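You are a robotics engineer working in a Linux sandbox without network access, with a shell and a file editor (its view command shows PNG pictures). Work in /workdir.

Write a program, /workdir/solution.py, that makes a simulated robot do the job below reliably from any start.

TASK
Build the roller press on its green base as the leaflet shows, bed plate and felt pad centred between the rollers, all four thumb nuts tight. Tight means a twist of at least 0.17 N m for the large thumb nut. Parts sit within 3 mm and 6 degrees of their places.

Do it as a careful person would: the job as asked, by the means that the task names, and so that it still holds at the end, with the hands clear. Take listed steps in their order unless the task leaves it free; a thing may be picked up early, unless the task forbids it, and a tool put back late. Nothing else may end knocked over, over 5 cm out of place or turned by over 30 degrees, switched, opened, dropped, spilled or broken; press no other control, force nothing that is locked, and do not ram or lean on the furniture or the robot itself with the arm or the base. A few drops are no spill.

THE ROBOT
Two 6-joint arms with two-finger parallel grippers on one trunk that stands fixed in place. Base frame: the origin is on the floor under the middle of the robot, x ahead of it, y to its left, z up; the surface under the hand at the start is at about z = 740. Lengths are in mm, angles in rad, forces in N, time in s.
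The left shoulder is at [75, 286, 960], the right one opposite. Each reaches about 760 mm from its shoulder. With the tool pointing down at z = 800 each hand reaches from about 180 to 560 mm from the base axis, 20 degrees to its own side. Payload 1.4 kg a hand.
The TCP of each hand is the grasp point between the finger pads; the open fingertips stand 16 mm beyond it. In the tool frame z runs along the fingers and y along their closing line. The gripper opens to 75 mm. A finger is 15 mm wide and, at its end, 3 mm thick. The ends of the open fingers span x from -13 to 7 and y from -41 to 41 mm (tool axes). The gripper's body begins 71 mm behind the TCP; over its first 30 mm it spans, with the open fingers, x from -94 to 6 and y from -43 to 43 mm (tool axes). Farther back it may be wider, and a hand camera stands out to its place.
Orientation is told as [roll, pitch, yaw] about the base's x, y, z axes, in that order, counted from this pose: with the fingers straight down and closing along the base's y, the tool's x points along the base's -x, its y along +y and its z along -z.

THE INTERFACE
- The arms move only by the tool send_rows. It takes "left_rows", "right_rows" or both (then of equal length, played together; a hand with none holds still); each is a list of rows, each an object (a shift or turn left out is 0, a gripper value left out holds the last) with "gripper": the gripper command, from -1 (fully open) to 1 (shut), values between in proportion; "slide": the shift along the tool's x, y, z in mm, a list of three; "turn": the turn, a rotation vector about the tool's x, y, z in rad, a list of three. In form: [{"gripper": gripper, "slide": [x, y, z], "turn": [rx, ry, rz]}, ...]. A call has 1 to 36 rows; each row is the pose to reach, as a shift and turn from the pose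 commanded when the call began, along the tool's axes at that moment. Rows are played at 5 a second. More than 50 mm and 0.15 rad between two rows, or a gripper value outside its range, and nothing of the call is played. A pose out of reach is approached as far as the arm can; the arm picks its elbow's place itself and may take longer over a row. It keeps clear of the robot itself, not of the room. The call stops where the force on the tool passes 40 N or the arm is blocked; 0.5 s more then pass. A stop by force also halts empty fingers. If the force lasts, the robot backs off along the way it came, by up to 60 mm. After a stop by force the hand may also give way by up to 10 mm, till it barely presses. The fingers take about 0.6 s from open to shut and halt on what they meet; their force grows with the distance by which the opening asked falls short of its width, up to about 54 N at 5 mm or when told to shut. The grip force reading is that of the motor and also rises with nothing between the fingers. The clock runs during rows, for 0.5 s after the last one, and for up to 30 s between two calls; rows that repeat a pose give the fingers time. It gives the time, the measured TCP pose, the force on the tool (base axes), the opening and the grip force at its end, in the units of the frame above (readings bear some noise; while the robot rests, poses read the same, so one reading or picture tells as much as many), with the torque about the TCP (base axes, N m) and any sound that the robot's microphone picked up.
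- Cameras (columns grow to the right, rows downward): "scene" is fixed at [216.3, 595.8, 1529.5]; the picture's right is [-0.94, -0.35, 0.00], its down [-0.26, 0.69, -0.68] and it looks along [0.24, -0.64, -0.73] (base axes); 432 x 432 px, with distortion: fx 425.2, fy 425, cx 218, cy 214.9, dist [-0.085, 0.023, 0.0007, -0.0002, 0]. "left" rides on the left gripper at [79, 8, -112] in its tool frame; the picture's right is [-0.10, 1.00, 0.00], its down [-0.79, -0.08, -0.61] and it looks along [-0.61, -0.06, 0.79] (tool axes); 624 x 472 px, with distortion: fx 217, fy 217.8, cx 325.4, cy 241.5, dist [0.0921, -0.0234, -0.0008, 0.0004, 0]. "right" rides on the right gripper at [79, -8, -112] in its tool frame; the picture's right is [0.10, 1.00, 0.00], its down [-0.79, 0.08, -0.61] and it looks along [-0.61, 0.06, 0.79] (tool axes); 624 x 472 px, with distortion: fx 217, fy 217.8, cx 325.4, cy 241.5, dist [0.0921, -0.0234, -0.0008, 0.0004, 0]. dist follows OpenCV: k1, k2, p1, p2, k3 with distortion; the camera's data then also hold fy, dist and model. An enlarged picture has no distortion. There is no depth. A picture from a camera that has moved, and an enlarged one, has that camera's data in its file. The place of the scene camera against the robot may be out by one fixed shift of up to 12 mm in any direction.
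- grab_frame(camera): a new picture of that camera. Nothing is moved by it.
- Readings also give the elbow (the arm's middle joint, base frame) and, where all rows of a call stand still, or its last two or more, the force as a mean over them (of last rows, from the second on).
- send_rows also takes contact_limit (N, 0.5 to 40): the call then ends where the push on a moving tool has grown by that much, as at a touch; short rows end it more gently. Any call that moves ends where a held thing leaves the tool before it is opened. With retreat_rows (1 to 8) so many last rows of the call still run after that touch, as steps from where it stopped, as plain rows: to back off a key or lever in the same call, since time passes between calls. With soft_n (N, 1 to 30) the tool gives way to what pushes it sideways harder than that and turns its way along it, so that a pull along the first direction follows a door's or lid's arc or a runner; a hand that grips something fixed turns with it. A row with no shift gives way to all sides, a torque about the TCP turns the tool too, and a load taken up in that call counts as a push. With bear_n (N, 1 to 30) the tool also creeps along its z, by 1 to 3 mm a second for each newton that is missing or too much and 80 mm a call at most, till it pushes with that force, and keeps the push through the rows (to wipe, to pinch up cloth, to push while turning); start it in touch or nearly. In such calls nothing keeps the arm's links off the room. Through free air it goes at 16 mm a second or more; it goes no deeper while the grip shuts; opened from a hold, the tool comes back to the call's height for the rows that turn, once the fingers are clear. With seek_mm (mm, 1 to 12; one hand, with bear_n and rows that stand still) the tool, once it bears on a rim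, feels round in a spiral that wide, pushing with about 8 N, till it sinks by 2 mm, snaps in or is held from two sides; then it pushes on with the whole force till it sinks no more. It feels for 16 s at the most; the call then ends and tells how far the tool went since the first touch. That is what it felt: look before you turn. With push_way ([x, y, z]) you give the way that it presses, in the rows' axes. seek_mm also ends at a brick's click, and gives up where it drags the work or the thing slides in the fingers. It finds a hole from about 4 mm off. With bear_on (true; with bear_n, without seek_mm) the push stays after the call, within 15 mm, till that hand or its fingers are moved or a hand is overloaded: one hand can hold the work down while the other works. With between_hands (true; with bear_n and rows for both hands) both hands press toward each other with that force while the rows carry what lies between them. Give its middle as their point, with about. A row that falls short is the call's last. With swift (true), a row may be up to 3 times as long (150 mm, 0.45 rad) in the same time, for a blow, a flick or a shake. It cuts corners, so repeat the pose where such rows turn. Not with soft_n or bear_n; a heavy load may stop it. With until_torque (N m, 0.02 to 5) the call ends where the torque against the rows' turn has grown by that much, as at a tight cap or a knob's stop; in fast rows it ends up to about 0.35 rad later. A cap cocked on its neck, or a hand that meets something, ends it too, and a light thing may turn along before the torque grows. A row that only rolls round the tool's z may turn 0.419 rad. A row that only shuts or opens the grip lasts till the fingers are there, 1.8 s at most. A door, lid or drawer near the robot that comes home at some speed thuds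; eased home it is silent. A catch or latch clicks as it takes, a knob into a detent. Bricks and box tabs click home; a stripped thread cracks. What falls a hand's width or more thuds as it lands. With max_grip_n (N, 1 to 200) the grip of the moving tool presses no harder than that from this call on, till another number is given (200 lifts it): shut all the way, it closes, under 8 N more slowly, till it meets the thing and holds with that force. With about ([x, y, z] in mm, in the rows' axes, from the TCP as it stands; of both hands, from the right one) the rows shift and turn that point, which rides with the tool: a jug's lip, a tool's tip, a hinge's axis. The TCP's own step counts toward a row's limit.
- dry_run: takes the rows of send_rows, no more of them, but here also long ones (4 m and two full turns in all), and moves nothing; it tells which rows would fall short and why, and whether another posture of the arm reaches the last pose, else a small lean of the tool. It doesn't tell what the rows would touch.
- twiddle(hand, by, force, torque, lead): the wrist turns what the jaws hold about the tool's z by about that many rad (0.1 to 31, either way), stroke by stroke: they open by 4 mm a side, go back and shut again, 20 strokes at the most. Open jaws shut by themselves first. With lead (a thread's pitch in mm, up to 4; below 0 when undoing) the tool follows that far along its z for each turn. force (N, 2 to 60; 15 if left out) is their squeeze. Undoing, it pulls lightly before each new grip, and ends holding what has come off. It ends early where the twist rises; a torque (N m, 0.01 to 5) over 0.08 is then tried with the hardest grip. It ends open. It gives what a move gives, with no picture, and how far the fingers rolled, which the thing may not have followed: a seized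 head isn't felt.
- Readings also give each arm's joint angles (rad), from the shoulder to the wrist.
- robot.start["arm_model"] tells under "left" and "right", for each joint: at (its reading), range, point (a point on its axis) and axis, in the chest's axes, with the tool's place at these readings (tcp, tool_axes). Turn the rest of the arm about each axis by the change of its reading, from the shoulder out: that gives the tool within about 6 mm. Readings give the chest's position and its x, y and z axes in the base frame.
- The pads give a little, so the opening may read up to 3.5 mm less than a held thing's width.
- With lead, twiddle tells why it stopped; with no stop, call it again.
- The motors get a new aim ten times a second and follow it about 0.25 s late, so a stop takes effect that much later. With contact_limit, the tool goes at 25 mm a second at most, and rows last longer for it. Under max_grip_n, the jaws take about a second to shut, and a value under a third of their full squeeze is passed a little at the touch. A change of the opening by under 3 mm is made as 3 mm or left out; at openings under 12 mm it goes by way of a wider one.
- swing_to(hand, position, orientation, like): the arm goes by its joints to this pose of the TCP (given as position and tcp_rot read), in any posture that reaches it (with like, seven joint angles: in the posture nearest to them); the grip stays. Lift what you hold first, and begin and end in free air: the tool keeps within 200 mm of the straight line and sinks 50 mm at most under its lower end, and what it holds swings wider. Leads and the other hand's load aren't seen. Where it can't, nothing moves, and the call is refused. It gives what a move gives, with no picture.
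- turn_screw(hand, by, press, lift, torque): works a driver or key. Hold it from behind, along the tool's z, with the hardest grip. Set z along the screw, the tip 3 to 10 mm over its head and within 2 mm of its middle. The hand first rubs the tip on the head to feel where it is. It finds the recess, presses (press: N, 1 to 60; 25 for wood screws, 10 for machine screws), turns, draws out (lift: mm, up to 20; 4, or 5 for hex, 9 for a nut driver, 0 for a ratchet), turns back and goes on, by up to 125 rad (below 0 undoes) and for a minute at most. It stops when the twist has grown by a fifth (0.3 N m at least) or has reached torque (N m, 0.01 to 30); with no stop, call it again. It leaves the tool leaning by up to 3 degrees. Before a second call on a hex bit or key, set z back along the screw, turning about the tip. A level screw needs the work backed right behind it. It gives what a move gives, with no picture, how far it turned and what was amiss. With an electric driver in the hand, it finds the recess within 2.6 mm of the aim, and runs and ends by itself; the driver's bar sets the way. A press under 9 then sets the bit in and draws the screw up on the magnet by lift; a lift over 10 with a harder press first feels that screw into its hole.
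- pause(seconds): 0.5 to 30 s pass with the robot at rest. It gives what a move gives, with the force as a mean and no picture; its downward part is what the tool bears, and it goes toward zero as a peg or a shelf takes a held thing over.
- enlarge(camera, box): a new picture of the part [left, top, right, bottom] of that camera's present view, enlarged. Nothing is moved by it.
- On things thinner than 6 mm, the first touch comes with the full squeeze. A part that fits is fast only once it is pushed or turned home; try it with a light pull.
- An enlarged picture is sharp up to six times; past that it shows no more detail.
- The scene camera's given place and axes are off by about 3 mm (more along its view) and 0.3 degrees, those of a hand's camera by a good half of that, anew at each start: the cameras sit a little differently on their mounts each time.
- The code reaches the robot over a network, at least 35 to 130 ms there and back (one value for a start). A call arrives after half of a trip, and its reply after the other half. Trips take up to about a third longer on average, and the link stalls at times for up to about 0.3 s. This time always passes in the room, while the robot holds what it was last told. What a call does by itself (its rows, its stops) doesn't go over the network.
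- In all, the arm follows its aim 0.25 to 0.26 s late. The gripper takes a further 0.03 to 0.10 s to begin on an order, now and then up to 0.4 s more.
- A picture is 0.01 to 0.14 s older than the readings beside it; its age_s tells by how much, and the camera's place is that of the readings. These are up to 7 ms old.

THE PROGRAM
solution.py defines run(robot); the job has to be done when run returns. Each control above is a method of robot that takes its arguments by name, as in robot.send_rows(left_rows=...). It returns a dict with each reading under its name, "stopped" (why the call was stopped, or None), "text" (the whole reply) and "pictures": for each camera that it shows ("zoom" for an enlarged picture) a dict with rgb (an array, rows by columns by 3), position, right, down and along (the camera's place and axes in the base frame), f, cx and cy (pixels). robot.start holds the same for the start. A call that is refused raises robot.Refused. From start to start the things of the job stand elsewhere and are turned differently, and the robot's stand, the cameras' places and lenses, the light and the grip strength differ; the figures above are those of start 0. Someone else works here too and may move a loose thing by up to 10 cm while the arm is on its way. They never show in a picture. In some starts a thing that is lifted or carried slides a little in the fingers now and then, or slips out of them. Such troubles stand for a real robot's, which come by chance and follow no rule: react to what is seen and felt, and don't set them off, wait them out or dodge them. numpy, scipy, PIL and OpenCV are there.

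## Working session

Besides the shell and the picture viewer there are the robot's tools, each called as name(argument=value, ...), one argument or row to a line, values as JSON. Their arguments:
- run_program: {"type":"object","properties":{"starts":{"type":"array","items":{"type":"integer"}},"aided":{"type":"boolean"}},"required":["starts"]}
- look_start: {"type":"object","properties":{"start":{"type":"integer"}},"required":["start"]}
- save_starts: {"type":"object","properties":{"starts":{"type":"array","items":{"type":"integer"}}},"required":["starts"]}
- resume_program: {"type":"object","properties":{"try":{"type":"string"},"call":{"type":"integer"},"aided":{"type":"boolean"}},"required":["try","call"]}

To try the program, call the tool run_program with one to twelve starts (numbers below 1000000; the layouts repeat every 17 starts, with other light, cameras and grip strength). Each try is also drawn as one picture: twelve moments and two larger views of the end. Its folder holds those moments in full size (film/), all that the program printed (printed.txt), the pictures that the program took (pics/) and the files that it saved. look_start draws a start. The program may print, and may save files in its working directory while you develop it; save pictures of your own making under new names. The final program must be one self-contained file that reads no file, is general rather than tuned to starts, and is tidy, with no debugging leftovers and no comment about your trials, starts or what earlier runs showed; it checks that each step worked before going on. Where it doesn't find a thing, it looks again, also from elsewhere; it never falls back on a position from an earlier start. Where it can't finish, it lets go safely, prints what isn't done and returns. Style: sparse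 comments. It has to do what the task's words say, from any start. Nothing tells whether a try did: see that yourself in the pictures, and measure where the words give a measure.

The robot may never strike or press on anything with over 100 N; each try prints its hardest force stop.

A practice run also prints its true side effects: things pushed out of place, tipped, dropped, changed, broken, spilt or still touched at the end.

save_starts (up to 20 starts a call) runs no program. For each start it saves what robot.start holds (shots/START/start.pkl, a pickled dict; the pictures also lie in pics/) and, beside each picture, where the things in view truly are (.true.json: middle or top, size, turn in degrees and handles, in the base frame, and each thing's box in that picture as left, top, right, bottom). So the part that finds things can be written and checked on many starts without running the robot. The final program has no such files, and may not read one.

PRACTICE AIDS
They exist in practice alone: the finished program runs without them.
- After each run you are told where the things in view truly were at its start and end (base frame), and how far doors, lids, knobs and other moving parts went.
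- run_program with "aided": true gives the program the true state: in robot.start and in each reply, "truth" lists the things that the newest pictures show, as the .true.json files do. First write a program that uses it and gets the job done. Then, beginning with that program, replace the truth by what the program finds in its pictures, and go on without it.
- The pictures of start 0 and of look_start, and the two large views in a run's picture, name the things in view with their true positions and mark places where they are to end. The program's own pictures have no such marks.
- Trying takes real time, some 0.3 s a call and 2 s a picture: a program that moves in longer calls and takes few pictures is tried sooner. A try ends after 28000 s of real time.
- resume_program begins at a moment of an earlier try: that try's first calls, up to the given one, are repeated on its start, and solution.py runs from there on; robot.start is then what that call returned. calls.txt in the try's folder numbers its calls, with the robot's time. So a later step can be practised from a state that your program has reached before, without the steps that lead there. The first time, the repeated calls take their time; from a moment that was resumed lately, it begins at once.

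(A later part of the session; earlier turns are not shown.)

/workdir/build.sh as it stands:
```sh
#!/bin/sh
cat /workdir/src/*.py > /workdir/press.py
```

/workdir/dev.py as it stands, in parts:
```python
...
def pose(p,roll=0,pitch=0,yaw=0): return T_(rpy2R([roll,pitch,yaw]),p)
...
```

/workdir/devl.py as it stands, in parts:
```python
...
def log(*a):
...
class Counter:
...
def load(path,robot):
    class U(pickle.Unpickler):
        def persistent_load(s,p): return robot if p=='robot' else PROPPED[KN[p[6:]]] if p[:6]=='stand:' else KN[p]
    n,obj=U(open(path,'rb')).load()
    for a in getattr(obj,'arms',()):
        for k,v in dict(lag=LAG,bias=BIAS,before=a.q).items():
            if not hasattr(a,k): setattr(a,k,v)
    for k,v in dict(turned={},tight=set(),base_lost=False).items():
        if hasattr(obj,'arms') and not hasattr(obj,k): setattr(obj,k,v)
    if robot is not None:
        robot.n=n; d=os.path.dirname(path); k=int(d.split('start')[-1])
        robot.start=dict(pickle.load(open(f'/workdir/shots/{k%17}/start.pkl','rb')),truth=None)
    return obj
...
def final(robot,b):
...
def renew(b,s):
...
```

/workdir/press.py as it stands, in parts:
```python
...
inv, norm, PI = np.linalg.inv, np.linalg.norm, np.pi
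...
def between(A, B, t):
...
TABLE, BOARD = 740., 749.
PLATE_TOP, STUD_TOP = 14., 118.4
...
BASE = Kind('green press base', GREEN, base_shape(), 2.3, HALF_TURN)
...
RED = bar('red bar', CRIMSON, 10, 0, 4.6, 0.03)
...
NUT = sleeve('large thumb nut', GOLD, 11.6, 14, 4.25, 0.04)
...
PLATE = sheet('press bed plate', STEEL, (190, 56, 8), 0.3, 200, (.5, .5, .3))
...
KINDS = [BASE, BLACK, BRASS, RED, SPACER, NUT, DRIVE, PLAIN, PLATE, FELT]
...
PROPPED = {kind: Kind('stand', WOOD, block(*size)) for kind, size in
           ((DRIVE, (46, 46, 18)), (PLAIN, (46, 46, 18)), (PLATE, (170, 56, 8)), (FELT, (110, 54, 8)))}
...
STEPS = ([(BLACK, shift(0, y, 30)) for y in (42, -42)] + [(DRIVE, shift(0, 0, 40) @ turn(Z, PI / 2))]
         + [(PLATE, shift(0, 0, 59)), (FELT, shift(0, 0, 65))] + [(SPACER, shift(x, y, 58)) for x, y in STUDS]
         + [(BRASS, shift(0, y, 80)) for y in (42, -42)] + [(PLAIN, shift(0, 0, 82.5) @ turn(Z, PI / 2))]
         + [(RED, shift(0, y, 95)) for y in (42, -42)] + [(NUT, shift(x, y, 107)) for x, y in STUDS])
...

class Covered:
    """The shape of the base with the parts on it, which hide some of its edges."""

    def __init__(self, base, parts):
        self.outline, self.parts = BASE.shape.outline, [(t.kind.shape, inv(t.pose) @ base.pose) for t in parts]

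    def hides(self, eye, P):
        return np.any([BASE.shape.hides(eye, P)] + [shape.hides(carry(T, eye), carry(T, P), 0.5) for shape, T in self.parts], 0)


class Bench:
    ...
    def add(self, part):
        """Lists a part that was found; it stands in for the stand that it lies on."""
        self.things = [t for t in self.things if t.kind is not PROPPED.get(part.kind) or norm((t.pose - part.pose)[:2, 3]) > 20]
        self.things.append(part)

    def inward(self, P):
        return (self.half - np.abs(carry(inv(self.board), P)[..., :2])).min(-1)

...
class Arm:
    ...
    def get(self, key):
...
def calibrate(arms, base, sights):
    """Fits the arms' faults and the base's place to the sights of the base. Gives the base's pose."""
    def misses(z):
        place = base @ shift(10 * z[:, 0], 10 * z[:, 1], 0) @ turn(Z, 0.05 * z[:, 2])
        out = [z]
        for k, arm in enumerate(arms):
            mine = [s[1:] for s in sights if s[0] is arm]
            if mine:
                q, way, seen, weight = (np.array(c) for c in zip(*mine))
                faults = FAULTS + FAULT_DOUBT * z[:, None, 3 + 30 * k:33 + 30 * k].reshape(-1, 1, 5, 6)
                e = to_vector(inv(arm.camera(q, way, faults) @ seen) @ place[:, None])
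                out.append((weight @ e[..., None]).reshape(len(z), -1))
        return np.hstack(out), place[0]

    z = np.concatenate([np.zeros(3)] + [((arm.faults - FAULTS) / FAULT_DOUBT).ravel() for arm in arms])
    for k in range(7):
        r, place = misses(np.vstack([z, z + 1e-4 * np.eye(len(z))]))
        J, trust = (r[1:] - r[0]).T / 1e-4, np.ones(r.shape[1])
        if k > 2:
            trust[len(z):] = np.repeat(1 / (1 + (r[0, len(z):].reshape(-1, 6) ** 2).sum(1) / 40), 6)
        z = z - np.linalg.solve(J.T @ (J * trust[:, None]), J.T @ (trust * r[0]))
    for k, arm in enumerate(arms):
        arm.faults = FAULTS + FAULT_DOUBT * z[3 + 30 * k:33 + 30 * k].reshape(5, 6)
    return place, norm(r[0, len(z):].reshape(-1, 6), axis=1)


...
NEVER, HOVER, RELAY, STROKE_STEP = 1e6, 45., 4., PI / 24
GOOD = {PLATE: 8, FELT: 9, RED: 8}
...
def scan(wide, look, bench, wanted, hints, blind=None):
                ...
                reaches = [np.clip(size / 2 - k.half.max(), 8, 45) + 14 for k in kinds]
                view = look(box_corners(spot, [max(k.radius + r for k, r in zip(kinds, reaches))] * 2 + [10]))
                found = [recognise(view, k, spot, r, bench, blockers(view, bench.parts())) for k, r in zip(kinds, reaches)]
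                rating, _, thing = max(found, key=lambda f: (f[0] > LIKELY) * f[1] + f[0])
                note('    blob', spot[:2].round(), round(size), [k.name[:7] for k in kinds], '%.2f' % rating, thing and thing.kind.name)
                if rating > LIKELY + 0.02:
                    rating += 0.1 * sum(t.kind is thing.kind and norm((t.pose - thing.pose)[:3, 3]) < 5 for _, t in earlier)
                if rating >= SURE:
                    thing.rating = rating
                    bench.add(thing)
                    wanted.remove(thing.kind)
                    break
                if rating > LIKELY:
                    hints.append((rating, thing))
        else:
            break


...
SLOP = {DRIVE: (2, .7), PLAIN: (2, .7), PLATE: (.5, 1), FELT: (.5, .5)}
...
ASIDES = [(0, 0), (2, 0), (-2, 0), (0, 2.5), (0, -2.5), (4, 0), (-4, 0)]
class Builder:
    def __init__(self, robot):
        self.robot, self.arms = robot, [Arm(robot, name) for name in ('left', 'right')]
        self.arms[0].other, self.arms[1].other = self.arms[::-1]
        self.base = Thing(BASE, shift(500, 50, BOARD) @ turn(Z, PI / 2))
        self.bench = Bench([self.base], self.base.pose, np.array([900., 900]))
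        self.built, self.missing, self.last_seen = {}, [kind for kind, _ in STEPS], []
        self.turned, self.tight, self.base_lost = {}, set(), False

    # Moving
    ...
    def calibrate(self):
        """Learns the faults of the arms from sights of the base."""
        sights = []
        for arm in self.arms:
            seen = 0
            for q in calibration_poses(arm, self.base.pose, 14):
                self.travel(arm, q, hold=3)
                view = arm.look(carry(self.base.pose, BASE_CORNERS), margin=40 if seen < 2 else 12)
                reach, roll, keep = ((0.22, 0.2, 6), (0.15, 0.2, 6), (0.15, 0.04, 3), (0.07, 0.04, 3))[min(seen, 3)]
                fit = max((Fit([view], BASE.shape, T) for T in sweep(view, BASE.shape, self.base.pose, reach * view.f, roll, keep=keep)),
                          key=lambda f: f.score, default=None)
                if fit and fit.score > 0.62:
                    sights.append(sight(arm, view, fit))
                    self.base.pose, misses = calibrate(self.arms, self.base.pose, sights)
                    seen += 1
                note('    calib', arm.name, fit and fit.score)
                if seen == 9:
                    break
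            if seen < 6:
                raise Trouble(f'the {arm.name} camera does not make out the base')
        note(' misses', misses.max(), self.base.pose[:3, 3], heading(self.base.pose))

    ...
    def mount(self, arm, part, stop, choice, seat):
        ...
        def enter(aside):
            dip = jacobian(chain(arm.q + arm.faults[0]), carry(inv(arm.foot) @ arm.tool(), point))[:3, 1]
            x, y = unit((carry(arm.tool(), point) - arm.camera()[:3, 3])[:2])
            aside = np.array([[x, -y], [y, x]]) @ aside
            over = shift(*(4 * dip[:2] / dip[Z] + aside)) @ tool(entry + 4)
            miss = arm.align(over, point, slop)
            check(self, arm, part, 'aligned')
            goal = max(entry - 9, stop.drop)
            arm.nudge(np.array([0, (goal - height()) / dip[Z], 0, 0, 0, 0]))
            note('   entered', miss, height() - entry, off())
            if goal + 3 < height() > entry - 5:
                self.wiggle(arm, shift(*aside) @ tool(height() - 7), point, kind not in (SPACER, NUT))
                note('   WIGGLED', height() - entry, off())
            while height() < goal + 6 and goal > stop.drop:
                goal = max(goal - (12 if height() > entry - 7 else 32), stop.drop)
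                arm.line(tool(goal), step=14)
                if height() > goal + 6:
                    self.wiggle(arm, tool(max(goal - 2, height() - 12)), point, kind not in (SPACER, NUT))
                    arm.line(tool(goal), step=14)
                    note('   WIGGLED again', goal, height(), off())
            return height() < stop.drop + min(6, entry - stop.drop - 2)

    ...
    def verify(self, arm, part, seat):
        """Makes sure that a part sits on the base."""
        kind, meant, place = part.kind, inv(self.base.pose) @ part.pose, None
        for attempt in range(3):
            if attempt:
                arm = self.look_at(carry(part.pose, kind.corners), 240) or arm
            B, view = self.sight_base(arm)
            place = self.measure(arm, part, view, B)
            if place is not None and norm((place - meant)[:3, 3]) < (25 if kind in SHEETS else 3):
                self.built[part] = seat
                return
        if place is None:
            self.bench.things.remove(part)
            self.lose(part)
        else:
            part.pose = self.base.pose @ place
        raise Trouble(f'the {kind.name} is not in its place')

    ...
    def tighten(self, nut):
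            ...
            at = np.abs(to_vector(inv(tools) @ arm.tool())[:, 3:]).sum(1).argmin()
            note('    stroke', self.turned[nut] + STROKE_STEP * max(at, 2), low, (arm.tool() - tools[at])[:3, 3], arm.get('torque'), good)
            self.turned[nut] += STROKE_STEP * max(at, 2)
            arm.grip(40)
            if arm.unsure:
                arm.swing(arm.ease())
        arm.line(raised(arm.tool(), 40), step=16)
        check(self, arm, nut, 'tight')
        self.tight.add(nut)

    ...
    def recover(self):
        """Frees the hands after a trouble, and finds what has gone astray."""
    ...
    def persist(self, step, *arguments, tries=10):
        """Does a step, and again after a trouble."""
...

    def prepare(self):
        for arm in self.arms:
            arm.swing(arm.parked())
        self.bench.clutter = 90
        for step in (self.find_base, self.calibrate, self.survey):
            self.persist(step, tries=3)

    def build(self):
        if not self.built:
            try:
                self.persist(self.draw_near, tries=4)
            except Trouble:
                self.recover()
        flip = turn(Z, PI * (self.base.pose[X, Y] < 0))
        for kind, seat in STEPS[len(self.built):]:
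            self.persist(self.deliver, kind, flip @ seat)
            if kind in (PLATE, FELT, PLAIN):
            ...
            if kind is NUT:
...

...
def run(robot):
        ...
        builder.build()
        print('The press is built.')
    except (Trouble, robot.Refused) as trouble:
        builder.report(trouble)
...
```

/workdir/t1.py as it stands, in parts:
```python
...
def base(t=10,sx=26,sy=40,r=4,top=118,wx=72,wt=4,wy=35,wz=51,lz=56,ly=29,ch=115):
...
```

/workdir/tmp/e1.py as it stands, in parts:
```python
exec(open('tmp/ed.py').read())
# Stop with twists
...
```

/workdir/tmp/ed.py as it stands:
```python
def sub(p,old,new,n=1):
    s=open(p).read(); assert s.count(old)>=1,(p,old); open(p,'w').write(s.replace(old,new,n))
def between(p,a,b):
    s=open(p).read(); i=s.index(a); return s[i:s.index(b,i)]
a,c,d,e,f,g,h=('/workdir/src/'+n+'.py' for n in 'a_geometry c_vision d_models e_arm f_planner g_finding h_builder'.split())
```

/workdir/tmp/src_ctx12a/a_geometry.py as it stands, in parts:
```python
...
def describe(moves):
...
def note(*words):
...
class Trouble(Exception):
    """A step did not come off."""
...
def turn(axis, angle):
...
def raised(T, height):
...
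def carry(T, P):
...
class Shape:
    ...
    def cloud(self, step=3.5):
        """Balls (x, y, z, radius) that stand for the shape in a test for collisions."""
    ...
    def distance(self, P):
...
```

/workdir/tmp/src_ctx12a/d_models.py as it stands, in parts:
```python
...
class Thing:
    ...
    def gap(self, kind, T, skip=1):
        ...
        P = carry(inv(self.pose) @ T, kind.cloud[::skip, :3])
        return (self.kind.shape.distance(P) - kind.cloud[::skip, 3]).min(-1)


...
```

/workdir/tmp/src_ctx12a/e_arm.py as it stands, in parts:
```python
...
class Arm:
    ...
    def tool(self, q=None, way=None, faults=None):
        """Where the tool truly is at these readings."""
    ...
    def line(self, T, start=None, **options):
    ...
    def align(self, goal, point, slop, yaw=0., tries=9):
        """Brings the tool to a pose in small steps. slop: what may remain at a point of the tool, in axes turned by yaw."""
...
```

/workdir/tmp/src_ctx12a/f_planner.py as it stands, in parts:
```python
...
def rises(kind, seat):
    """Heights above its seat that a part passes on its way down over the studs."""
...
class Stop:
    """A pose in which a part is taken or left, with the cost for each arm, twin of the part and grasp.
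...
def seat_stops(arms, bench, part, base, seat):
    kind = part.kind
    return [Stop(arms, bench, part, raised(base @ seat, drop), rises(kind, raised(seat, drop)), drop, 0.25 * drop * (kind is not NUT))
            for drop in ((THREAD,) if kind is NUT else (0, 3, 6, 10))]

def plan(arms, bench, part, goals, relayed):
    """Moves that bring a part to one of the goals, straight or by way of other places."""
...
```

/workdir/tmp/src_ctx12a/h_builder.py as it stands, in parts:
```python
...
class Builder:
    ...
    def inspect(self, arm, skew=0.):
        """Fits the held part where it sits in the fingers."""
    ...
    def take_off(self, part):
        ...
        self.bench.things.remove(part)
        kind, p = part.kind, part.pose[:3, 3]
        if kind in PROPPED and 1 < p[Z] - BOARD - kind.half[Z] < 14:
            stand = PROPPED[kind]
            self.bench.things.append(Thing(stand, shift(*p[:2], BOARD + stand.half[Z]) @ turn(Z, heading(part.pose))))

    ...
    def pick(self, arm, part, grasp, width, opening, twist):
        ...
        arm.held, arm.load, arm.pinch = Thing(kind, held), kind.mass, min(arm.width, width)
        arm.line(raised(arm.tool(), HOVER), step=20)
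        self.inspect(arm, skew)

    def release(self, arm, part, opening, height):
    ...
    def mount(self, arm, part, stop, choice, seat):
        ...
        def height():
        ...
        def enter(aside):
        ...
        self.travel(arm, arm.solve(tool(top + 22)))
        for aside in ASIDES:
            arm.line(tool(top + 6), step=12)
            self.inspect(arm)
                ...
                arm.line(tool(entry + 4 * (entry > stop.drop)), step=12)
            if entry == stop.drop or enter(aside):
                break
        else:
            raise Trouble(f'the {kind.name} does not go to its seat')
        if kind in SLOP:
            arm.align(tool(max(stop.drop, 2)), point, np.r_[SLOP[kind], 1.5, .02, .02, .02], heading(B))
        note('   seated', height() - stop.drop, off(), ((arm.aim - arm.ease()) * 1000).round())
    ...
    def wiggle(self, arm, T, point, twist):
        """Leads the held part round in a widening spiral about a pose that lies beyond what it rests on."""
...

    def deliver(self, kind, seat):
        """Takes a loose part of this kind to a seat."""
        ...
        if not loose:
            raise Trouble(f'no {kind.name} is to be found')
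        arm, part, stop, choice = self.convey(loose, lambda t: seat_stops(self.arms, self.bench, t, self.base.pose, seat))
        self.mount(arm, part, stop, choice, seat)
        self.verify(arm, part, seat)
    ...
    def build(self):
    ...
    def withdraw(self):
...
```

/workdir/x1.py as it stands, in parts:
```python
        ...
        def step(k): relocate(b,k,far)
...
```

```bash
cd /workdir && ./lg 044_start12 5 | grep -v -E "look|blob" | awk '/STEP deliver red bar/{p=1} p' | cut -c1-130 | head -70
```

```text
STEP deliver red bar 1774.5
 plan 6.6 [385.7 -78 753] l w14/38 10°/1.04>10°/1.14 d10
   refit 0.98 0.94 [-0.2 -1.4 -1.8] [0.016 0.007 0.004]
   gripped 13.0 58.8 [0.4 1.5 -2.5] [-0.001 -0.002 -0.001]
   held 0.81 [-3 -0.3 -0.9] [-0.001 -0.015 0.003] 13.0
   held 0.8 [-0.023 0.023 0.059] [-0.001 0 -0.002] 13.0
   base 0.87 [1.1 -1.6 -1.1] [0.001 0.001 0]
     TRUTH aligned [-1.8 43 129] 0.0 2
   entered 1.99 -1.55 [-0.8 1.3]
   WIGGLED -2.74 [-2.3 4.9]
   held 0.82 [-0.084 0.016 -0.038] [-0 -0.005 -0.004] 13.0
   base 0.89 [0.5 -2.2 -0.5] [-0.002 0.002 0.002]
     TRUTH aligned [-1.8 43 129] 0.0 0
   entered 4.22 0.25 [-0.8 0.2]
   WIGGLED -1.17 [-3.4 3.3]
   held 0.83 [1.6 0.4 -2] [-0.001 0.026 0.003] 13.0
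   base 0.89 [1.2 -2.4 -0.5] [-0.002 0.001 0.002]
     TRUTH aligned [-3.7 42.9 128] 0.0 1
   entered 1.88 0.2 [2.8 0.7]
   WIGGLED -1.09 [1.8 1.3]
   held 0.82 [0.019 0.02 -0.055] [-0.001 0.002 -0] 13.0
   base 0.9 [1 -2.1 -1.5] [-0.001 0.001 0.002]
     TRUTH aligned [-0.8 43 127] 0.0 2
   entered 2.08 -3.97 [-0.6 0.2]
   WIGGLED -7.03 [-1.6 -1.1]
   seated -0.74 [-2.1 -1.9] [6 19 5 -3 7 15]
     TRUTH released [0.3 42 102] 0.0 8
   base 0.84 [0.8 -2.3 -0.9] [-0.001 0.001 -0.001]
   measure 0.83 0.6 101.86 [-2.7 0.4 -1.9] [-0.004 0.023 -0]
   base 0.68 [1 1.5 -0.9] [0.001 -0.001 0]
   measure 0.68 0.49 118.37 [0.3 1 -0.3] [-0.027 0.003 -0.003]
STEP deliver red bar 1920.9
 plan 14.29 [650.4 88.7 753] l w14/38 40°/0.62>40°/1.94 d3
   refit 0.54 0.38 [12.7 8.4 1.1] [-0.001 -0.003 -0.011]
 TROUBLE the red bar is not where it was
STEP deliver red bar 1930.8
  swing left False [0.1 17.6 -51.2 29.7 -2.1 -0.5]
 plan 14.99 [651.6 90.4 752.9] l w14/38 39°/0.71>40°/1.95 d6
   refit 0.6 0.48 [7.1 6.6 0.9] [-0.015 0.003 -0.008]
   gripped 13.0 59.2 [-4.7 -0.2 -1.4] [0.019 -0.018 -0.005]
   held 0.47 [-0.6 -0.1 -3.4] [0.001 0.053 0.001] 13.0
   held 0.59 [-0.2 -0.2 -0.8] [0.007 -0.023 0.008] 13.0
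   base 0.59 [-0.4 0.1 -0.6] [-0.001 0.002 -0.001]
     TRUTH aligned [0.3 42 102] 0.0 8
     TRUTH aligned [7.7 -39.9 126] 181.0 2
   entered 1.67 2.35 [-0.022 0.162]
   WIGGLED 3.1 [-3.4 4.8]
   held 0.54 [-0.002 -0.013 -0.202] [0.005 0.008 0.001] 13.0
   base 0.63 [-0.4 -0.6 -0.1] [-0.001 0.001 0.001]
     TRUTH aligned [0.3 42 102] 0.0 8
     TRUTH aligned [11.7 -39.8 125] 182.0 2
   entered 1.73 2.23 [-3.6 -0.1]
   WIGGLED 2.7 [-4 3.5]
   held 0.57 [0.011 0.014 -0.09] [0.004 0.005 -0] 13.0
   base 0.57 [0.1 -0.7 0.1] [-0.002 0.001 0.001]
     TRUTH aligned [0.3 42 102] 0.0 8
     TRUTH aligned [6.7 -39.9 128] 181.0 2
   entered 1.24 1.51 [0.4 -0.5]
   WIGGLED 1.84 [-0.7 3.4]
   held 0.6 [0 -0 -0.3] [0.003 0.013 0] 13.0
   base 0.5 [-0 -0.8 -1.3] [-0.001 0.001 0]
   base 0.52 [-0 -0.8 -1.3] [-0.001 0 0.001]
     TRUTH aligned [0.3 42 102] 0.0 8
     TRUTH aligned [7.7 -39.9 125] 181.0 2
   entered 1.96 2.96 [-0.6 -0.3]
   WIGGLED 2.94 [-5.8 3.6]
   held 0.56 [0.04 0 -0.089] [0.002 0.009 -0] 13.0
   base 0.57 [-0.8 -0.1 0.1] [-0.001 -0 0]
     TRUTH aligned [0.3 42 102] 0.0 8
     TRUTH aligned [12.7 -39.8 125] 181.0 2
```

```bash
cd /workdir && python - <<'EOF'
exec(open('tmp/ed.py').read())
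sub(d,'''        return (self.kind.shape.distance(P) - kind.cloud[::skip, 3]).min(-1)
''','''        middle = kind.shape.distance(carry(inv(T), self.pose[:3, 3])) - self.kind.half.min() * (self.kind is not BASE)
        return np.minimum((self.kind.shape.distance(P) - kind.cloud[::skip, 3]).min(-1), middle)
''')
sub(h,'''        kind, p = part.kind, part.pose[:3, 3]
        if kind in PROPPED and 1 < p[Z] - BOARD - kind.half[Z] < 14:
            stand = PROPPED[kind]
''','''        stand, p = PROPPED.get(part.kind), part.pose[:3, 3]
        if stand and 1 < p[Z] - BOARD - part.kind.half[Z] < 14 and all(t.kind is not stand for t in self.bench.things):
''')
sub(h,'''        arm.line(raised(arm.tool(), HOVER), step=20)
        self.inspect(arm, skew)
''','''        rise = BOARD + STUD_TOP + 10 - carry(part.pose, kind.corners)[:, Z].min()
        arm.line(raised(arm.tool(), max(HOVER, rise * self.on_base(part))), step=20)
        self.inspect(arm, skew)
''')
sub(h,'''    def deliver(self, kind, seat):''','''    def on_base(self, part):
        return (np.abs(carry(inv(self.base.pose), part.pose[:3, 3])) < BASE.half)[:2].all()

    def deliver(self, kind, seat):''')
sub(h,'''            raise Trouble(f'no {kind.name} is to be found')
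''','''            raise Trouble(f'no {kind.name} is to be found')
        loose = [t for t in loose if norm((t.pose - self.base.pose @ seat)[:2, 3]) < 10] or loose
''')
sub(h,'''        for aside in ASIDES:
''','''        for attempt, aside in enumerate(ASIDES):
''')
sub(h,'''            if entry == stop.drop or enter(aside):
''','''            if entry == stop.drop or enter(aside) or kind is PLATE and attempt > 1 and height() < entry + 3:
''')
sub(h,'''        if kind in SLOP:
            arm.align(tool(max''','''        if kind is RED:
            self.wiggle(arm, tool(stop.drop - 4), point, True)
            arm.line(tool(stop.drop - 2), step=12)
        if kind in SLOP:
            arm.align(tool(max''')
sub(f,'''    kind = part.kind
    return [Stop(arms, bench, part, raised(base @ seat, drop), rises(kind, raised(seat, drop)), drop, 0.25 * drop * (kind is not NUT))
''','''    kind, risk = part.kind, {NUT: 0, RED: 0.9}.get(part.kind, 0.25)
    return [Stop(arms, bench, part, raised(base @ seat, drop), rises(kind, raised(seat, drop)), drop, risk * drop)
''')
EOF
./build.sh; cat > t34.py <<'EOF'
from devl import *
import glob
for p in sorted(glob.glob('runs/04[45]_*/s12c.ck')+glob.glob('runs/04[45]_*/s13.ck')):
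    b=load(p,None)
    if '044' in p: renew(b,int(p.split('start')[1].split('/')[0]))
    flip = turn(Z, PI * (b.base.pose[X, Y] < 0)); kind,seat=STEPS[len(b.built)]
    parts=[t for t in b.loose() if t.kind is kind]; t0=time.time()
    if not parts: continue
    for relayed in (False,True):
        cost,moves,part=min((plan(b.arms,b.bench,t,seat_stops(b.arms,b.bench,t,b.base.pose,flip@seat),relayed)+(t,) for t in parts),key=lambda p:p[0])
        if cost<GOOD[RED]: break
    G=moves and RED.grasps[moves[-1][3].grasps[moves[-1][4]]]
    print(p[5:],round(cost,1),describe(moves),moves and carry(G,[0,0,15.5]).round(),round(time.time()-t0))
EOF
timeout 550 python t34.py
```

```text
044_start0/s12c.ck 10.8 r w14/38 30°/2.06>30°/1.05 d3 [-17.  -0.  -1.] 7
044_start0/s13.ck 7.7 r w14/38 10°/1.46>10°/1.17 d0 [28. -0.  2.] 1
044_start12/s12c.ck 10.2 l w14/46 skew0.25 10°/1.11>10°/1.19 d3 [18. -0.  2.] 6
044_start12/s13.ck 1000000.0  [] 2
044_start14/s12c.ck 7.6 l w14/38 10°/0.87>10°/1.39 d0 [-28.  -0.  -2.] 2
044_start14/s13.ck 1000000.0  [] 1
044_start15/s12c.ck 9.6 r w14/38 1°/2.10>0°/1.30 @[400. -60. 754.]; l w14/38 0°/1.15>0°/1.37 d0 [28. -0. -2.] 4
044_start15/s13.ck 1000000.0  [] 2
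044_start16/s12c.ck 9.1 l w14/25 16°/0.98>10°/1.18 d0 [28. -0.  2.] 8
044_start16/s13.ck 7.0 r w14/38 10°/1.36>10°/1.23 d0 [-28.  -0.  -2.] 1
044_start2/s12c.ck 11.0 r w14/38 30°/2.00>30°/1.02 d3 [17. -0.  1.] 10
044_start2/s13.ck 7.5 r w14/38 10°/1.56>10°/1.13 d0 [28. -0.  2.] 1
044_start4/s12c.ck 6.4 l w14/38 2°/1.03>0°/1.09 d0 [-28.  -0.  -2.] 2
044_start4/s13.ck 5.6 l w14/38 1°/1.01>0°/1.47 d0 [-28.  -0.  -2.] 1
044_start7/s12c.ck 3.8 l w14/38 1°/1.41>0°/1.34 d0 [28. -0. -2.] 1
044_start7/s13.ck 4.7 l w14/38 0°/1.31>0°/1.70 d0 [28. -0.  2.] 1
044_start8/s12c.ck 8.0 l w14/25 11°/1.15>10°/1.23 d0 [28. -0.  2.] 6
044_start8/s13.ck 1000000.0  [] 2
044_start9/s12c.ck 6.9 l w14/38 10°/1.68>10°/1.54 d0 [-28.  -0.  -2.] 2
044_start9/s13.ck 9.3 l w14/46 skew0.25 10°/0.86>10°/1.52 d3 [18. -0. -2.] 3
045_start11/s12c.ck 7.7 l w14/46 skew0.25 20°/1.44>20°/1.36 d3 [17. -0. -2.] 7
045_start11/s13.ck 8.7 r w14/38 10°/1.80>10°/1.53 @[310. -90. 754.]; l w14/38 0°/1.45>0°/1.20 d0 [28. -0. -2.] 4
```

```bash
cd /workdir && python - <<'EOF'
exec(open('tmp/ed.py').read())
sub(f,'''    kind, risk = part.kind, {NUT: 0, RED: 0.9}.get(part.kind, 0.25)
''','''    kind, risk = part.kind, 0.25 * (part.kind is not NUT)
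''')
sub(h,'''        if kind is RED:
            self.wiggle(arm, tool(stop.drop - 4), point, True)
            arm.line(tool(stop.drop - 2), step=12)
''','''        if kind is RED and stop.drop < 10:
            self.wiggle(arm, tool(stop.drop - 5), point, True)
            arm.line(tool(stop.drop - 3), step=12)
''')
EOF
./build.sh; cat > x3.py <<'EOF'
import sys; sys.path.insert(0,'/workdir')
from devl import *
@guarded
def run(robot):
    now=robot.start
    robot=Counter(robot); b=load('/workdir/runs/050_start114/c.ck',robot); robot.start=dict(pickle.load(open('/workdir/shots/114/start.pkl','rb')),truth=None)
    robot.n=1095
    for a in b.arms: a.aim=None; a.note(now); a.aim=a.q; a.unsure=True
    part=list(b.built)[-1]; del b.built[part]; part.pose=raised(part.pose,4)
    b.build(); log('DONE'); b.withdraw(); final(robot,b)
EOF
cp x3.py solution.py
```

```text
(no output)
```

resume_program(
  try="046_start114",
  call=1095,
  aided=true,
)

```text
start 114: the program ran to its end; ended at 3573 s after 539 calls; force stops 0; side effects: none; picture: runs/052_start114/film.png
truly, at the start (base frame, mm): green press base middle [555.0, 90.0, 808.0], turned -90.0 degrees; black saddle middle [331.0, 172.0, 761.0], turned -56.0 degrees; brass saddle middle [369.0, 416.0, 759.0], turned -161.0 degrees; red bar middle [395.0, -90.0, 754.0], turned -90.0 degrees; black saddle middle [322.0, 289.0, 747.0], turned -107.0 degrees; brass saddle middle [447.0, 380.0, 759.0], turned -90.0 degrees; red bar middle [665.0, 67.0, 754.0], turned 165.0 degrees; drive roller middle [570.0, 276.0, 773.0], turned -90.0 degrees; press bed plate middle [620.0, -175.0, 761.0], turned -90.0 degrees; hard felt pad middle [528.0, -150.0, 759.0], turned -90.0 degrees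; plain steel roller middle [570.0, 369.0, 773.0], turned -90.0 degrees; white spacer middle [570.0, -265.0, 761.0], turned 22.0 degrees; white spacer middle [464.0, -199.0, 761.0], turned -30.0 degrees; white spacer middle [408.0, -283.0, 761.0], turned 148.0 degrees; white spacer middle [526.0, -243.0, 761.0], turned -127.0 degrees; large thumb nut middle [405.0, 177.0, 756.0], turned -90.0 degrees
truly, at the end (base frame, mm): green press base middle [445.0, 115.0, 808.0], turned -91.0 degrees; black saddle middle [487.0, 114.0, 779.0], turned 88.0 degrees; brass saddle middle [403.0, 116.0, 829.0], turned 88.0 degrees; red bar middle [403.0, 116.0, 844.0], turned -93.0 degrees; black saddle middle [403.0, 116.0, 779.0], turned -92.0 degrees; brass saddle middle [487.0, 114.0, 829.0], turned -92.0 degrees; red bar middle [487.0, 113.0, 844.0], turned 88.0 degrees; drive roller middle [445.0, 116.0, 789.0], turned -91.0 degrees; press bed plate middle [444.0, 114.0, 808.0], turned -91.0 degrees; hard felt pad middle [444.0, 114.0, 814.0], turned -92.0 degrees; plain steel roller middle [443.0, 116.0, 831.0], turned -91.0 degrees; white spacer middle [403.0, 142.0, 807.0], turned -85.0 degrees; white spacer middle [488.0, 139.0, 807.0], turned 134.0 degrees; white spacer middle [486.0, 87.0, 807.0], turned 152.0 degrees; large thumb nut middle [486.0, 88.0, 856.0], turned -34.0 degrees; large thumb nut middle [402.0, 90.0, 856.0], turned 110.0 degrees
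```

```bash
cd /workdir; ./lg 052 5 | grep -v -E "look|blob|stroke |pull|swing" | sed 's/np.float64//g' | cut -c1-130 | head -120
```

```text
== /workdir/runs/052_start114
STEP deliver red bar 2604.3
 plan 3.91 [489 111.2 848] l w14/38 0°/1.43>0°/1.44 d0
   refit 0.89 0.84 [-0.5 0.7 -0.4] [0.005 0.011 -0.002]
   gripped 13.4 58.8 [2.6 -1.5 -1.8] [0.016 0.002 0.005]
   held 0.9 [0.4 0.2 -0.3] [-0.01 -0.002 -0.001] 13.4
   held 0.78 [0.027 -0.113 -0.024] [0.007 -0.003 0.001] 13.4
   base 0.75 [-0.6 -1.6 0.6] [-0.001 -0 -0]
     TRUTH aligned [1.2 43 127] 180.0 1
   entered 2.86 -7.13 [-1.1 0.7]
   seated -1.32 [-0.5 -0.2] [-4 -14 11 -9 -12 9]
     TRUTH released [1.3 42 95] 180.0 0
   base 0.76 [-0.1 -0.3 0.8] [0.001 -0.004 -0.002]
   measure 0.74 0.62 135.55 [0.1 0.3 -1.4] [-0.02 -0.011 -0.001]
STEP deliver red bar 2660.9
 plan 5.99 [393.8 -90.9 753.2] l w14/38 10°/1.09>10°/1.73 d10
   refit 1.0 1.0 [2.5 -3.1 -0.4] [0.008 0.001 -0.001]
   gripped 13.0 58.7 [1.4 -1.6 -0.6] [-0.002 0.006 0]
   held 0.89 [-1.9 0.1 -1.1] [0.002 -0.001 -0.001] 13.0
   held 0.85 [-0.009 -0.05 -0] [0.002 -0.001 -0.002] 13.0
   base 0.79 [-1.4 -1.1 -0.1] [-0.002 0.001 -0.001]
     TRUTH aligned [-0.3 -41 129] 0.0 1
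     TRUTH aligned [1.3 42 95] 180.0 0
   entered 1.22 -6.75 [-1.1 -1.3]
   seated -2.15 [-0.8 -0.9] [5 -28 17 -13 11 11]
     TRUTH released [0.8 -43 95] 0.0 0
     TRUTH released [1.3 42 95] 180.0 0
   base 0.76 [-0 -1.1 0.1] [-0.001 0 0.003]
   measure 0.74 0.72 101.7 [-0.263 -0.121 -0.204] [-0.003 0.018 -0.011]
STEP deliver large thumb nut 2756.0
 plan 1.25 [395.3 282.7 756] l w23/47 10°/1.75>10°/1.32 d7
   refit 0.9 0.88 [0.5 -0.5 -0.1] [-0 0.001 -0.053]
   gripped 22.8 59.3 [-0.9 1.3 -1.9] [0.002 -0.001 -0.003]
   held 0.9 [0.199 0.064 0.091] [0 0.003 -0] 22.8
   held 0.88 [-0.051 0.037 -0.033] [0 0 -0] 22.8
   base 0.79 [-1.9 -0.1 -0.1] [0.003 0.001 -0.002]
     TRUTH aligned [29.3 41.5 131] 73.0 1
   entered 1.71 -1.38 [1.6 0.2]
   WIGGLED -1.03 [-1.8 3.7]
   held 0.92 [0.109 -0.023 0.038] [0 0.003 0] 22.8
   base 0.85 [0.1 -1.2 0.6] [0.001 -0.002 0.003]
     TRUTH aligned [27.3 42.5 130] 75.0 1
   entered 1.19 -1.48 [0.9 -0.7]
   WIGGLED -6.68 [2.3 0.3]
   seated 1.28 [1.6 0.1] [-2 24 11 -11 -14 -1]
     TRUTH released [26.3 41.5 114] 76.0 0
   base 0.86 [0.2 -0.9 -0.1] [0.001 -0.002 0.002]
   measure 0.74 0.6 78.14 [0.3 0.2 -0] [0.008 -0 0]
STEP tighten 2808.1
   base 0.84 [0.6 -0.3 4.1] [-0.007 0.003 0.003]
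 strokes left 3.53 8
  STOPPED stopped in row 11 (left hand): the torque grew by the amount asked; th [-0.5 0.8 1.1 1 0.1 0.9] []
     TRUTH tight [26.3 41.5 107] 57.0 0
STEP deliver large thumb nut 2946.8
 plan 1.25 [476.6 398.8 755.9] l w23/47 10°/1.39>10°/1.37 d7
   refit 0.72 0.77 [-0.9 1.8 -0.1] [0 -0.002 -0.053]
   gripped 22.6 58.6 [-0.4 -0.6 -2.2] [-0.001 -0.001 0.001]
   held 0.31 [-0.039 -0.168 -0.034] [-0 -0.001 0] 22.6
   held 0.6 [0.1 0.1 -0.9] [0 -0.002 -0] 22.6
   base 0.82 [-1.2 -0.5 -0.3] [0.001 0.002 -0.002]
     TRUTH aligned [26.3 41.5 107] 57.0 0
   entered 1.58 -7.39 [0 -0.9]
   seated -1.77 [-0.2 -0.5] [0 -25 15 -11 2 -18]
     TRUTH released [26.3 41.5 107] 57.0 0
   base 0.8 [0.5 -1 0.5] [0.001 -0.002 0.001]
   measure 0.52 0.4 79.99 [-0.7 0.5 -1.2] [0.004 -0 -0]
STEP tighten 2974.1
   base 0.79 [-0.4 -0.5 1.4] [-0.003 -0 0.001]
 strokes left 3.53 8
  STOPPED stopped in row 11 (left hand): the torque grew by the amount asked; th [-0.4 0.7 1.3 1 0.1 1] []
     TRUTH tight [26.3 41.5 107] 57.0 0
STEP deliver large thumb nut 3124.4
 plan 1.25 [381.4 360.2 755.9] l w23/47 10°/1.80>10°/1.49 d7
   refit 0.93 0.89 [-0.2 2.2 -0.1] [0.001 -0 -0.006]
   gripped 22.8 59.3 [0.6 -0.2 0.3] [-0.004 0.001 0.002]
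   held 0.94 [-0.017 0.063 -0.031] [-0 -0.003 -0] 22.8
   held 0.93 [0.009 0.039 -0.019] [-0 -0 -0] 22.8
   base 0.87 [0.8 -0.9 0.7] [-0 0.001 -0]
     TRUTH aligned [26.3 41.5 107] 57.0 0
   entered 1.08 -6.29 [-0.7 0.2]
   seated -0.18 [-0.7 -0.9] [3 -26 23 -13 1 8]
     TRUTH released [26.3 41.5 107] 57.0 0
   base 0.88 [0.7 1.3 1.1] [0.001 -0.002 -0.001]
   measure 0.86 0.8 83.5 [0.6 -0.5 -0.2] [0.002 0.002 -0]
STEP tighten 3146.0
   base 0.78 [0.3 -0.2 0.6] [0.003 0 -0.003]
 strokes left 3.53 0
  STOPPED stopped in row 3 (left hand): the torque grew by the amount asked; the [-0.5 0.5 1.6 0.9 -0 -1.3] []
     TRUTH tight [26.3 41.5 107] 57.0 0
STEP deliver large thumb nut 3292.4
 plan 1.26 [504.5 323.8 755.9] l w23/47 10°/1.60>10°/1.58 d7
   refit 0.85 0.79 [1 0.9 -0.1] [0.002 -0.001 0.029]
   gripped 22.8 59.1 [0.5 1 -0.8] [0.002 -0.03 0.004]
   held 0.83 [0.4 0.2 0.2] [0 0.009 -0] 22.8
   held 0.85 [0.038 -0 0.004] [-0 0.002 -0] 22.8
   base 0.9 [0.4 -0.6 0.3] [0.001 -0.001 -0]
     TRUTH aligned [26.3 41.5 107] 58.0 0
   entered 1.75 -7.17 [1.1 1]
   seated 0.21 [0.7 -0.6] [-4 -30 26 -23 -13 19]
     TRUTH released [26.3 41.5 107] 58.0 0
   base 0.84 [2.2 0.4 0.7] [0.004 -0.003 0.001]
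   measure 0.8 0.72 78.01 [0.076 -0.117 0.121] [0.011 0.001 -0]
STEP tighten 3327.8
   base 0.68 [0.3 0 0.2] [0.007 -0.001 0]
 strokes left 3.53 0
  STOPPED stopped in row 13 (left hand): the torque grew by the amount asked; th [-0.6 0.4 1.7 0.9 0 1.3] []
     TRUTH tight [26.3 41.5 107] 58.0 0
STEP tighten 3464.4
   base 0.82 [0.9 -0.7 3.8] [-0.007 0.003 0]
 strokes left 1.05 8
     TRUTH tight [26.3 41.5 107] 57.0 0
STEP tighten 3485.3
   base 0.84 [-0.7 -0.4 2.3] [-0.004 -0 -0.004]
 strokes left 1.05 8
     TRUTH tight [26.3 41.5 107] 57.0 0
STEP tighten 3507.8
   base 0.81 [-0 -1 1] [0.003 -0.001 -0.005]
 strokes left 1.05 0
     TRUTH tight [26.3 41.5 107] 57.0 0
STEP tighten 3541.7
```

```bash
cd /workdir && python - <<'EOF'
exec(open('tmp/ed.py').read())
sub(d,between(d,'        """Lists a part that was found','    def inward'),'''        """Lists a part that was found; it stands in for a stand that it lies on or within."""
        self.things = [t for t in self.things if t.kind in KINDS or not t.covers(part)] + [part]

''')
sub(d,'''

class Covered:''','''
    def covers(self, other):
        """Whether the middle of another thing lies within this one's footprint."""
        return (np.abs(carry(inv(self.pose), other.pose[:3, 3])) < self.kind.half + 3)[:2].all()


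class Covered:''')
sub(h,between(h,'    def on_base','    def deliver'),'')
sub(h,'self.on_base(part)','self.base.covers(part)')
sub(h,'''        self.turned, self.tight, self.base_lost = {}, set(), False
''','''        self.turned, self.tight, self.troubled, self.base_lost = {}, {}, False, False
''')
sub(h,'self.tight.add(nut)','self.tight[nut] = twist')
sub(h,between(h,'''            try:
                if attempt:
                    self.recover()''','    def prepare'),'''            try:
                if self.troubled:
                    self.recover()
                self.troubled = False
                return step(*arguments)
            except (Trouble, ValueError, self.robot.Refused) as trouble:
                note(' TROUBLE', trouble)
                self.troubled = True
                if attempt == tries - 1:
                    raise Trouble(trouble) from None
                print(f'Trying again: {trouble}.')

''')
sub(h,between(h,'''        if not self.built:
            try:''','        flip = '),'''        if not self.built:
            with suppress(Trouble):
                self.persist(self.draw_near, tries=4)
''')
sub(h,"""        print('The press is built.')
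""","""        print('The press is built. Twist at the nuts:', *(f'{t:.2f}' for t in builder.tight.values()), 'N m.')
""")
sub('devl.py','tight=set(),base_lost=False','tight={},base_lost=False,troubled=False')
EOF
./build.sh
cat > make_final.py <<'EOF'
import ast,re
s=open('/workdir/press.py').read()
s=re.sub(r"        if 'sound' in reply.*\n",'',s)
s=re.sub(r"return note\(' NOT FOUND'.*",'return',s)
for old,new in (("                    thing.rating = rating\n",''),('miss = arm.align(over','arm.align(over'),
                ('self.base.pose, misses = calibrate','self.base.pose = calibrate'),
                ('    return place, norm(r[0, len(z):].reshape(-1, 6), axis=1)','    return place'),
                ('''        if not self.built:
            with suppress(Trouble):
                self.persist(self.draw_near, tries=4)
''','''        with suppress(Trouble):
            self.persist(self.draw_near, tries=4)
'''),('for kind, seat in STEPS[len(self.built):]:','for kind, seat in STEPS:')):
    assert s.count(old)==1,old; s=s.replace(old,new)
DEV={'note','show','check','describe'}; L=s.split('\n'); kill=set(); tree=ast.parse(s)
for n in tree.body:
    if isinstance(n,ast.FunctionDef) and n.name in DEV: kill|=set(range(n.lineno-1,n.end_lineno+2))
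for n in ast.walk(tree):
    if isinstance(n,ast.Expr) and isinstance(n.value,ast.Call) and isinstance(n.value.func,ast.Name) and n.value.func.id in DEV:
        kill|=set(range(n.lineno-1,n.end_lineno))
s='\n'.join(l for i,l in enumerate(L) if i not in kill).rstrip('\n')+'\n'
ast.parse(s); open('/workdir/final.py','w').write(s)
EOF
python make_final.py; wc final.py; python -m pyflakes final.py; python -m pycodestyle --version; awk 'length>120' final.py | wc -l; awk 'length>130' final.py | wc -l;  awk 'length>120{print FILENAME":"FNR": "$0}' src/*.py | grep -v "note(" | cut -c5- | sed -E 's/_[a-z]+\.py//'
```

```text
  2302  15824 119819 final.py
42
11
a:26:         o.append('%s w%.0f/%.0f%s %s>%s%s' % (arm.name[0], s0.widths[i0], s0.openings[i0], ' skew%.2f' % s0.skews[i0] if s0.skews[i0] else '', f(s0, i0), f(s1, i1), ' d%d' % s1.drop if s1.drop is not None else ' @%s' % s1.pose[:3, 3].round()))
a:32:         print(*[w.round(3 if np.abs(w).max() < 0.3 else 1) if isinstance(w, np.ndarray) else round(float(w), 2) if isinstance(w, float) else w for w in words], file=f)
c:45:         seen = self.inside(uv, 1) & (self.rgb.max(2) > 0)[tuple(np.clip(uv.round().astype(int), 0, self.size - 1).T[::-1])]
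c:198:     """Poses near a given one that fit the picture best, all unlike each other. spread: how far to look, in its own axes."""
d:115:             self.grasps, self.widths, self.risks = (np.concatenate(c) for c in zip(*(self.pinches(*f) for f in self.faces if len(f[3]))))
d:135:         good = (count >= min(10, 3 * half.min())) & (BODY.distance(C).min(1) > 8) & ((hand_gap(C, width + 2) - self.cloud[:, 3]).min(1) > 0)
d:160:     return Kind(name, colour, sleeve_shape(radius, height, hole), mass, round_twins(Z, 24), [np.eye(4), turn(Y, PI / 2)], faces)
d:222:         return np.any([BASE.shape.hides(eye, P)] + [shape.hides(carry(T, eye), carry(T, P), 0.5) for shape, T in self.parts], 0)
e:34:     return robot.enlarge(camera=camera, box=np.r_[middle - half, middle + half].round().astype(int).tolist())['pictures']['zoom']
e:47:     out = (whole[..., X] * np.cos(azimuth) + whole[..., Y] * np.sin(azimuth)) * np.sin(pitch) + whole[..., Z] * np.cos(pitch)
e:181:         """Brings the tool to a pose in small steps. slop: what may remain at a point of the tool, in axes turned by yaw."""
e:210:                                 if norm(P[:, 0] - t.pose[:3, 3], axis=1).min() < t.kind.radius + 2 * self.held.kind.radius + 30], 0)
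e:222:             if self.allows(q[1:], 0.01, width).all() and (gaps(T) >= np.minimum(26, (least + 0.25 * away).min(1))).all():
e:239:         eye = (shift(*middle) @ turn(Z, RNG.uniform(-PI, PI, n)) @ turn(Y, lean) @ shift(0, 0, distance * RNG.uniform(.9, 1.1, n))
f:56:     return 0.15 * width * (np.abs(skew) + np.abs(tilt)) + (skew != 0) * (1 + NEVER * (np.abs(pads(G)[:, X]) + needed > kind.half[X]))
f:73:         self.costs = np.array([np.maximum(strain(arm, self.tools), strain(arm, raised(self.tools, heights[-1]))) for arm in arms])
f:78:         self.costs += slant(self.tools, pose[:3, 3]) * (0.3 if drop is None else 1) + NEVER * (self.widths > 60) * (drop is not None)
f:105:             T = lifted(self.tools[some], self.heights) if self.drop is None else shift(0, 0, self.heights)[:, None] @ self.tools[some]
f:117:                 costs = np.array([risk + pinch_cost(np.minimum(gap(w, others) + 2, shut)) for w, risk in zip(openings, (0, 0.3))])
f:161:     worth = np.where(room > min(part.kind.radius, 45) + 14, np.minimum(room, part.kind.radius + 45) - 0.05 * np.abs(P[:, Y])
f:171:     kind, stops, things = part.kind, [], [t for t in bench.things if t is not part or t.kind in PROPPED] + list(reserved)
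f:190:     cost += 0.1 * np.maximum([[35 + 25 * (t.kind in PROPPED)] for t in things] - gaps, 0).max(0) + 4 * np.maximum(8 - gaps.min(0), 0)
f:192:     cost += 4 * np.maximum(8 - clearance(T, min(arm.width + 12, 75), bench.things), 0) + cramp(arm, T) + cramp(arm, raised(T, HOVER))
f:211:             turns = list(itertools.product((0, -.12, .12, -.2, .2, -.26, .26), (0, -.08, .08) if kind is PLATE else (0,)))
f:234:         cost = risk + 1.5 * poor + NEVER * (count < 4) + twist_cost(kind, G, width, skew, tilt) + 10 * max(abs(skew) - 0.6, 0)
f:279:                 total = cost[i] + cramp(arm, paths[:, i], 0).max() + pinch_cost(clearance(paths[:, i], 0, others, 8).min())
f:305:             cost = reach(goal) + sum({NUT: 12, RED: 20, BLACK: 20, BRASS: 20, SPACER: 20}.get(t.kind, NEVER) for t in in_the_way(bench, base, goal))
f:338:         runs = np.split(np.arange(len(T)), np.flatnonzero(~(ok[1:] & ok[:-1]) | (np.abs(np.diff(q, axis=0)).max(1) > 0.5)) + 1)
g:35:     ring = carry(base, [(x, y, 0) for x in range(-130, 131, 6) for y in range(-82, 83, 6) if abs(x) > 115 or abs(y) > 68])
g:49:     mask = cv2.morphologyEx((cv2.GaussianBlur(lead, (0, 0), 3) > 0.45).astype(np.uint8), cv2.MORPH_OPEN, np.ones((25, 25)))
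g:66:     count, labels = cv2.connectedComponents((cv2.GaussianBlur(odd.astype(np.float32), (0, 0), 1.5) > 0.55).astype(np.uint8))
g:159:         fits = [settle(view, Thing(kind, T, flat), others) for T in search(view, kind.shape, poses, reach, others, 6, kind.core, suits)]
g:190:                 found = [recognise(view, k, spot, r, bench, blockers(view, bench.parts())) for k, r in zip(kinds, reaches)]
g:194:                     rating += 0.1 * sum(t.kind is thing.kind and norm((t.pose - thing.pose)[:3, 3]) < 5 for _, t in earlier)
h:83:                 fit = max((Fit([view], BASE.shape, T) for T in sweep(view, BASE.shape, self.base.pose, reach * view.f, roll, keep=keep)),
h:180:         others = blockers(view, [t for t in self.bench.things if t not in (self.base, *self.built)] + [part] * bool(part))
h:334:         others = [(t.kind.shape, B @ inv(self.base.pose) @ t.pose, 0.3) for t in (self.base, *self.built) if t is not part]
h:339:             perched = [best_fit(view, kind.shape, [raised(fit.pose, 2.6) @ turn(X, a)], doubt, others) for a in (0.092, -0.092)]
h:428:         """Takes one of these parts the cheapest way to one of its goals. Gives the last move, which is still to be ended."""
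h:431:             cost, moves, part = min((plan(self.arms, self.bench, t, goals(t), relayed) + (t,) for t in parts), key=lambda p: p[0])
h:499:         arm, part, stop, choice = self.convey(loose, lambda t: seat_stops(self.arms, self.bench, t, self.base.pose, seat))
h:549:         """Turns a nut in small steps. Gives the highest twist, which falls again when the fingers slip over its ribs."""
h:566:             self.put(*self.convey([part], lambda t: resting_stops(self.arms, self.bench, t, t.kind.rests[:1], reserved)))
h:688:         print(f'Stopped: {trouble}. Not mounted: {", ".join(left) or "nothing"}. Nuts not tight: {4 - len(self.tight)}.')
python3.13: No module named pyflakes
python3.13: No module named pycodestyle
```

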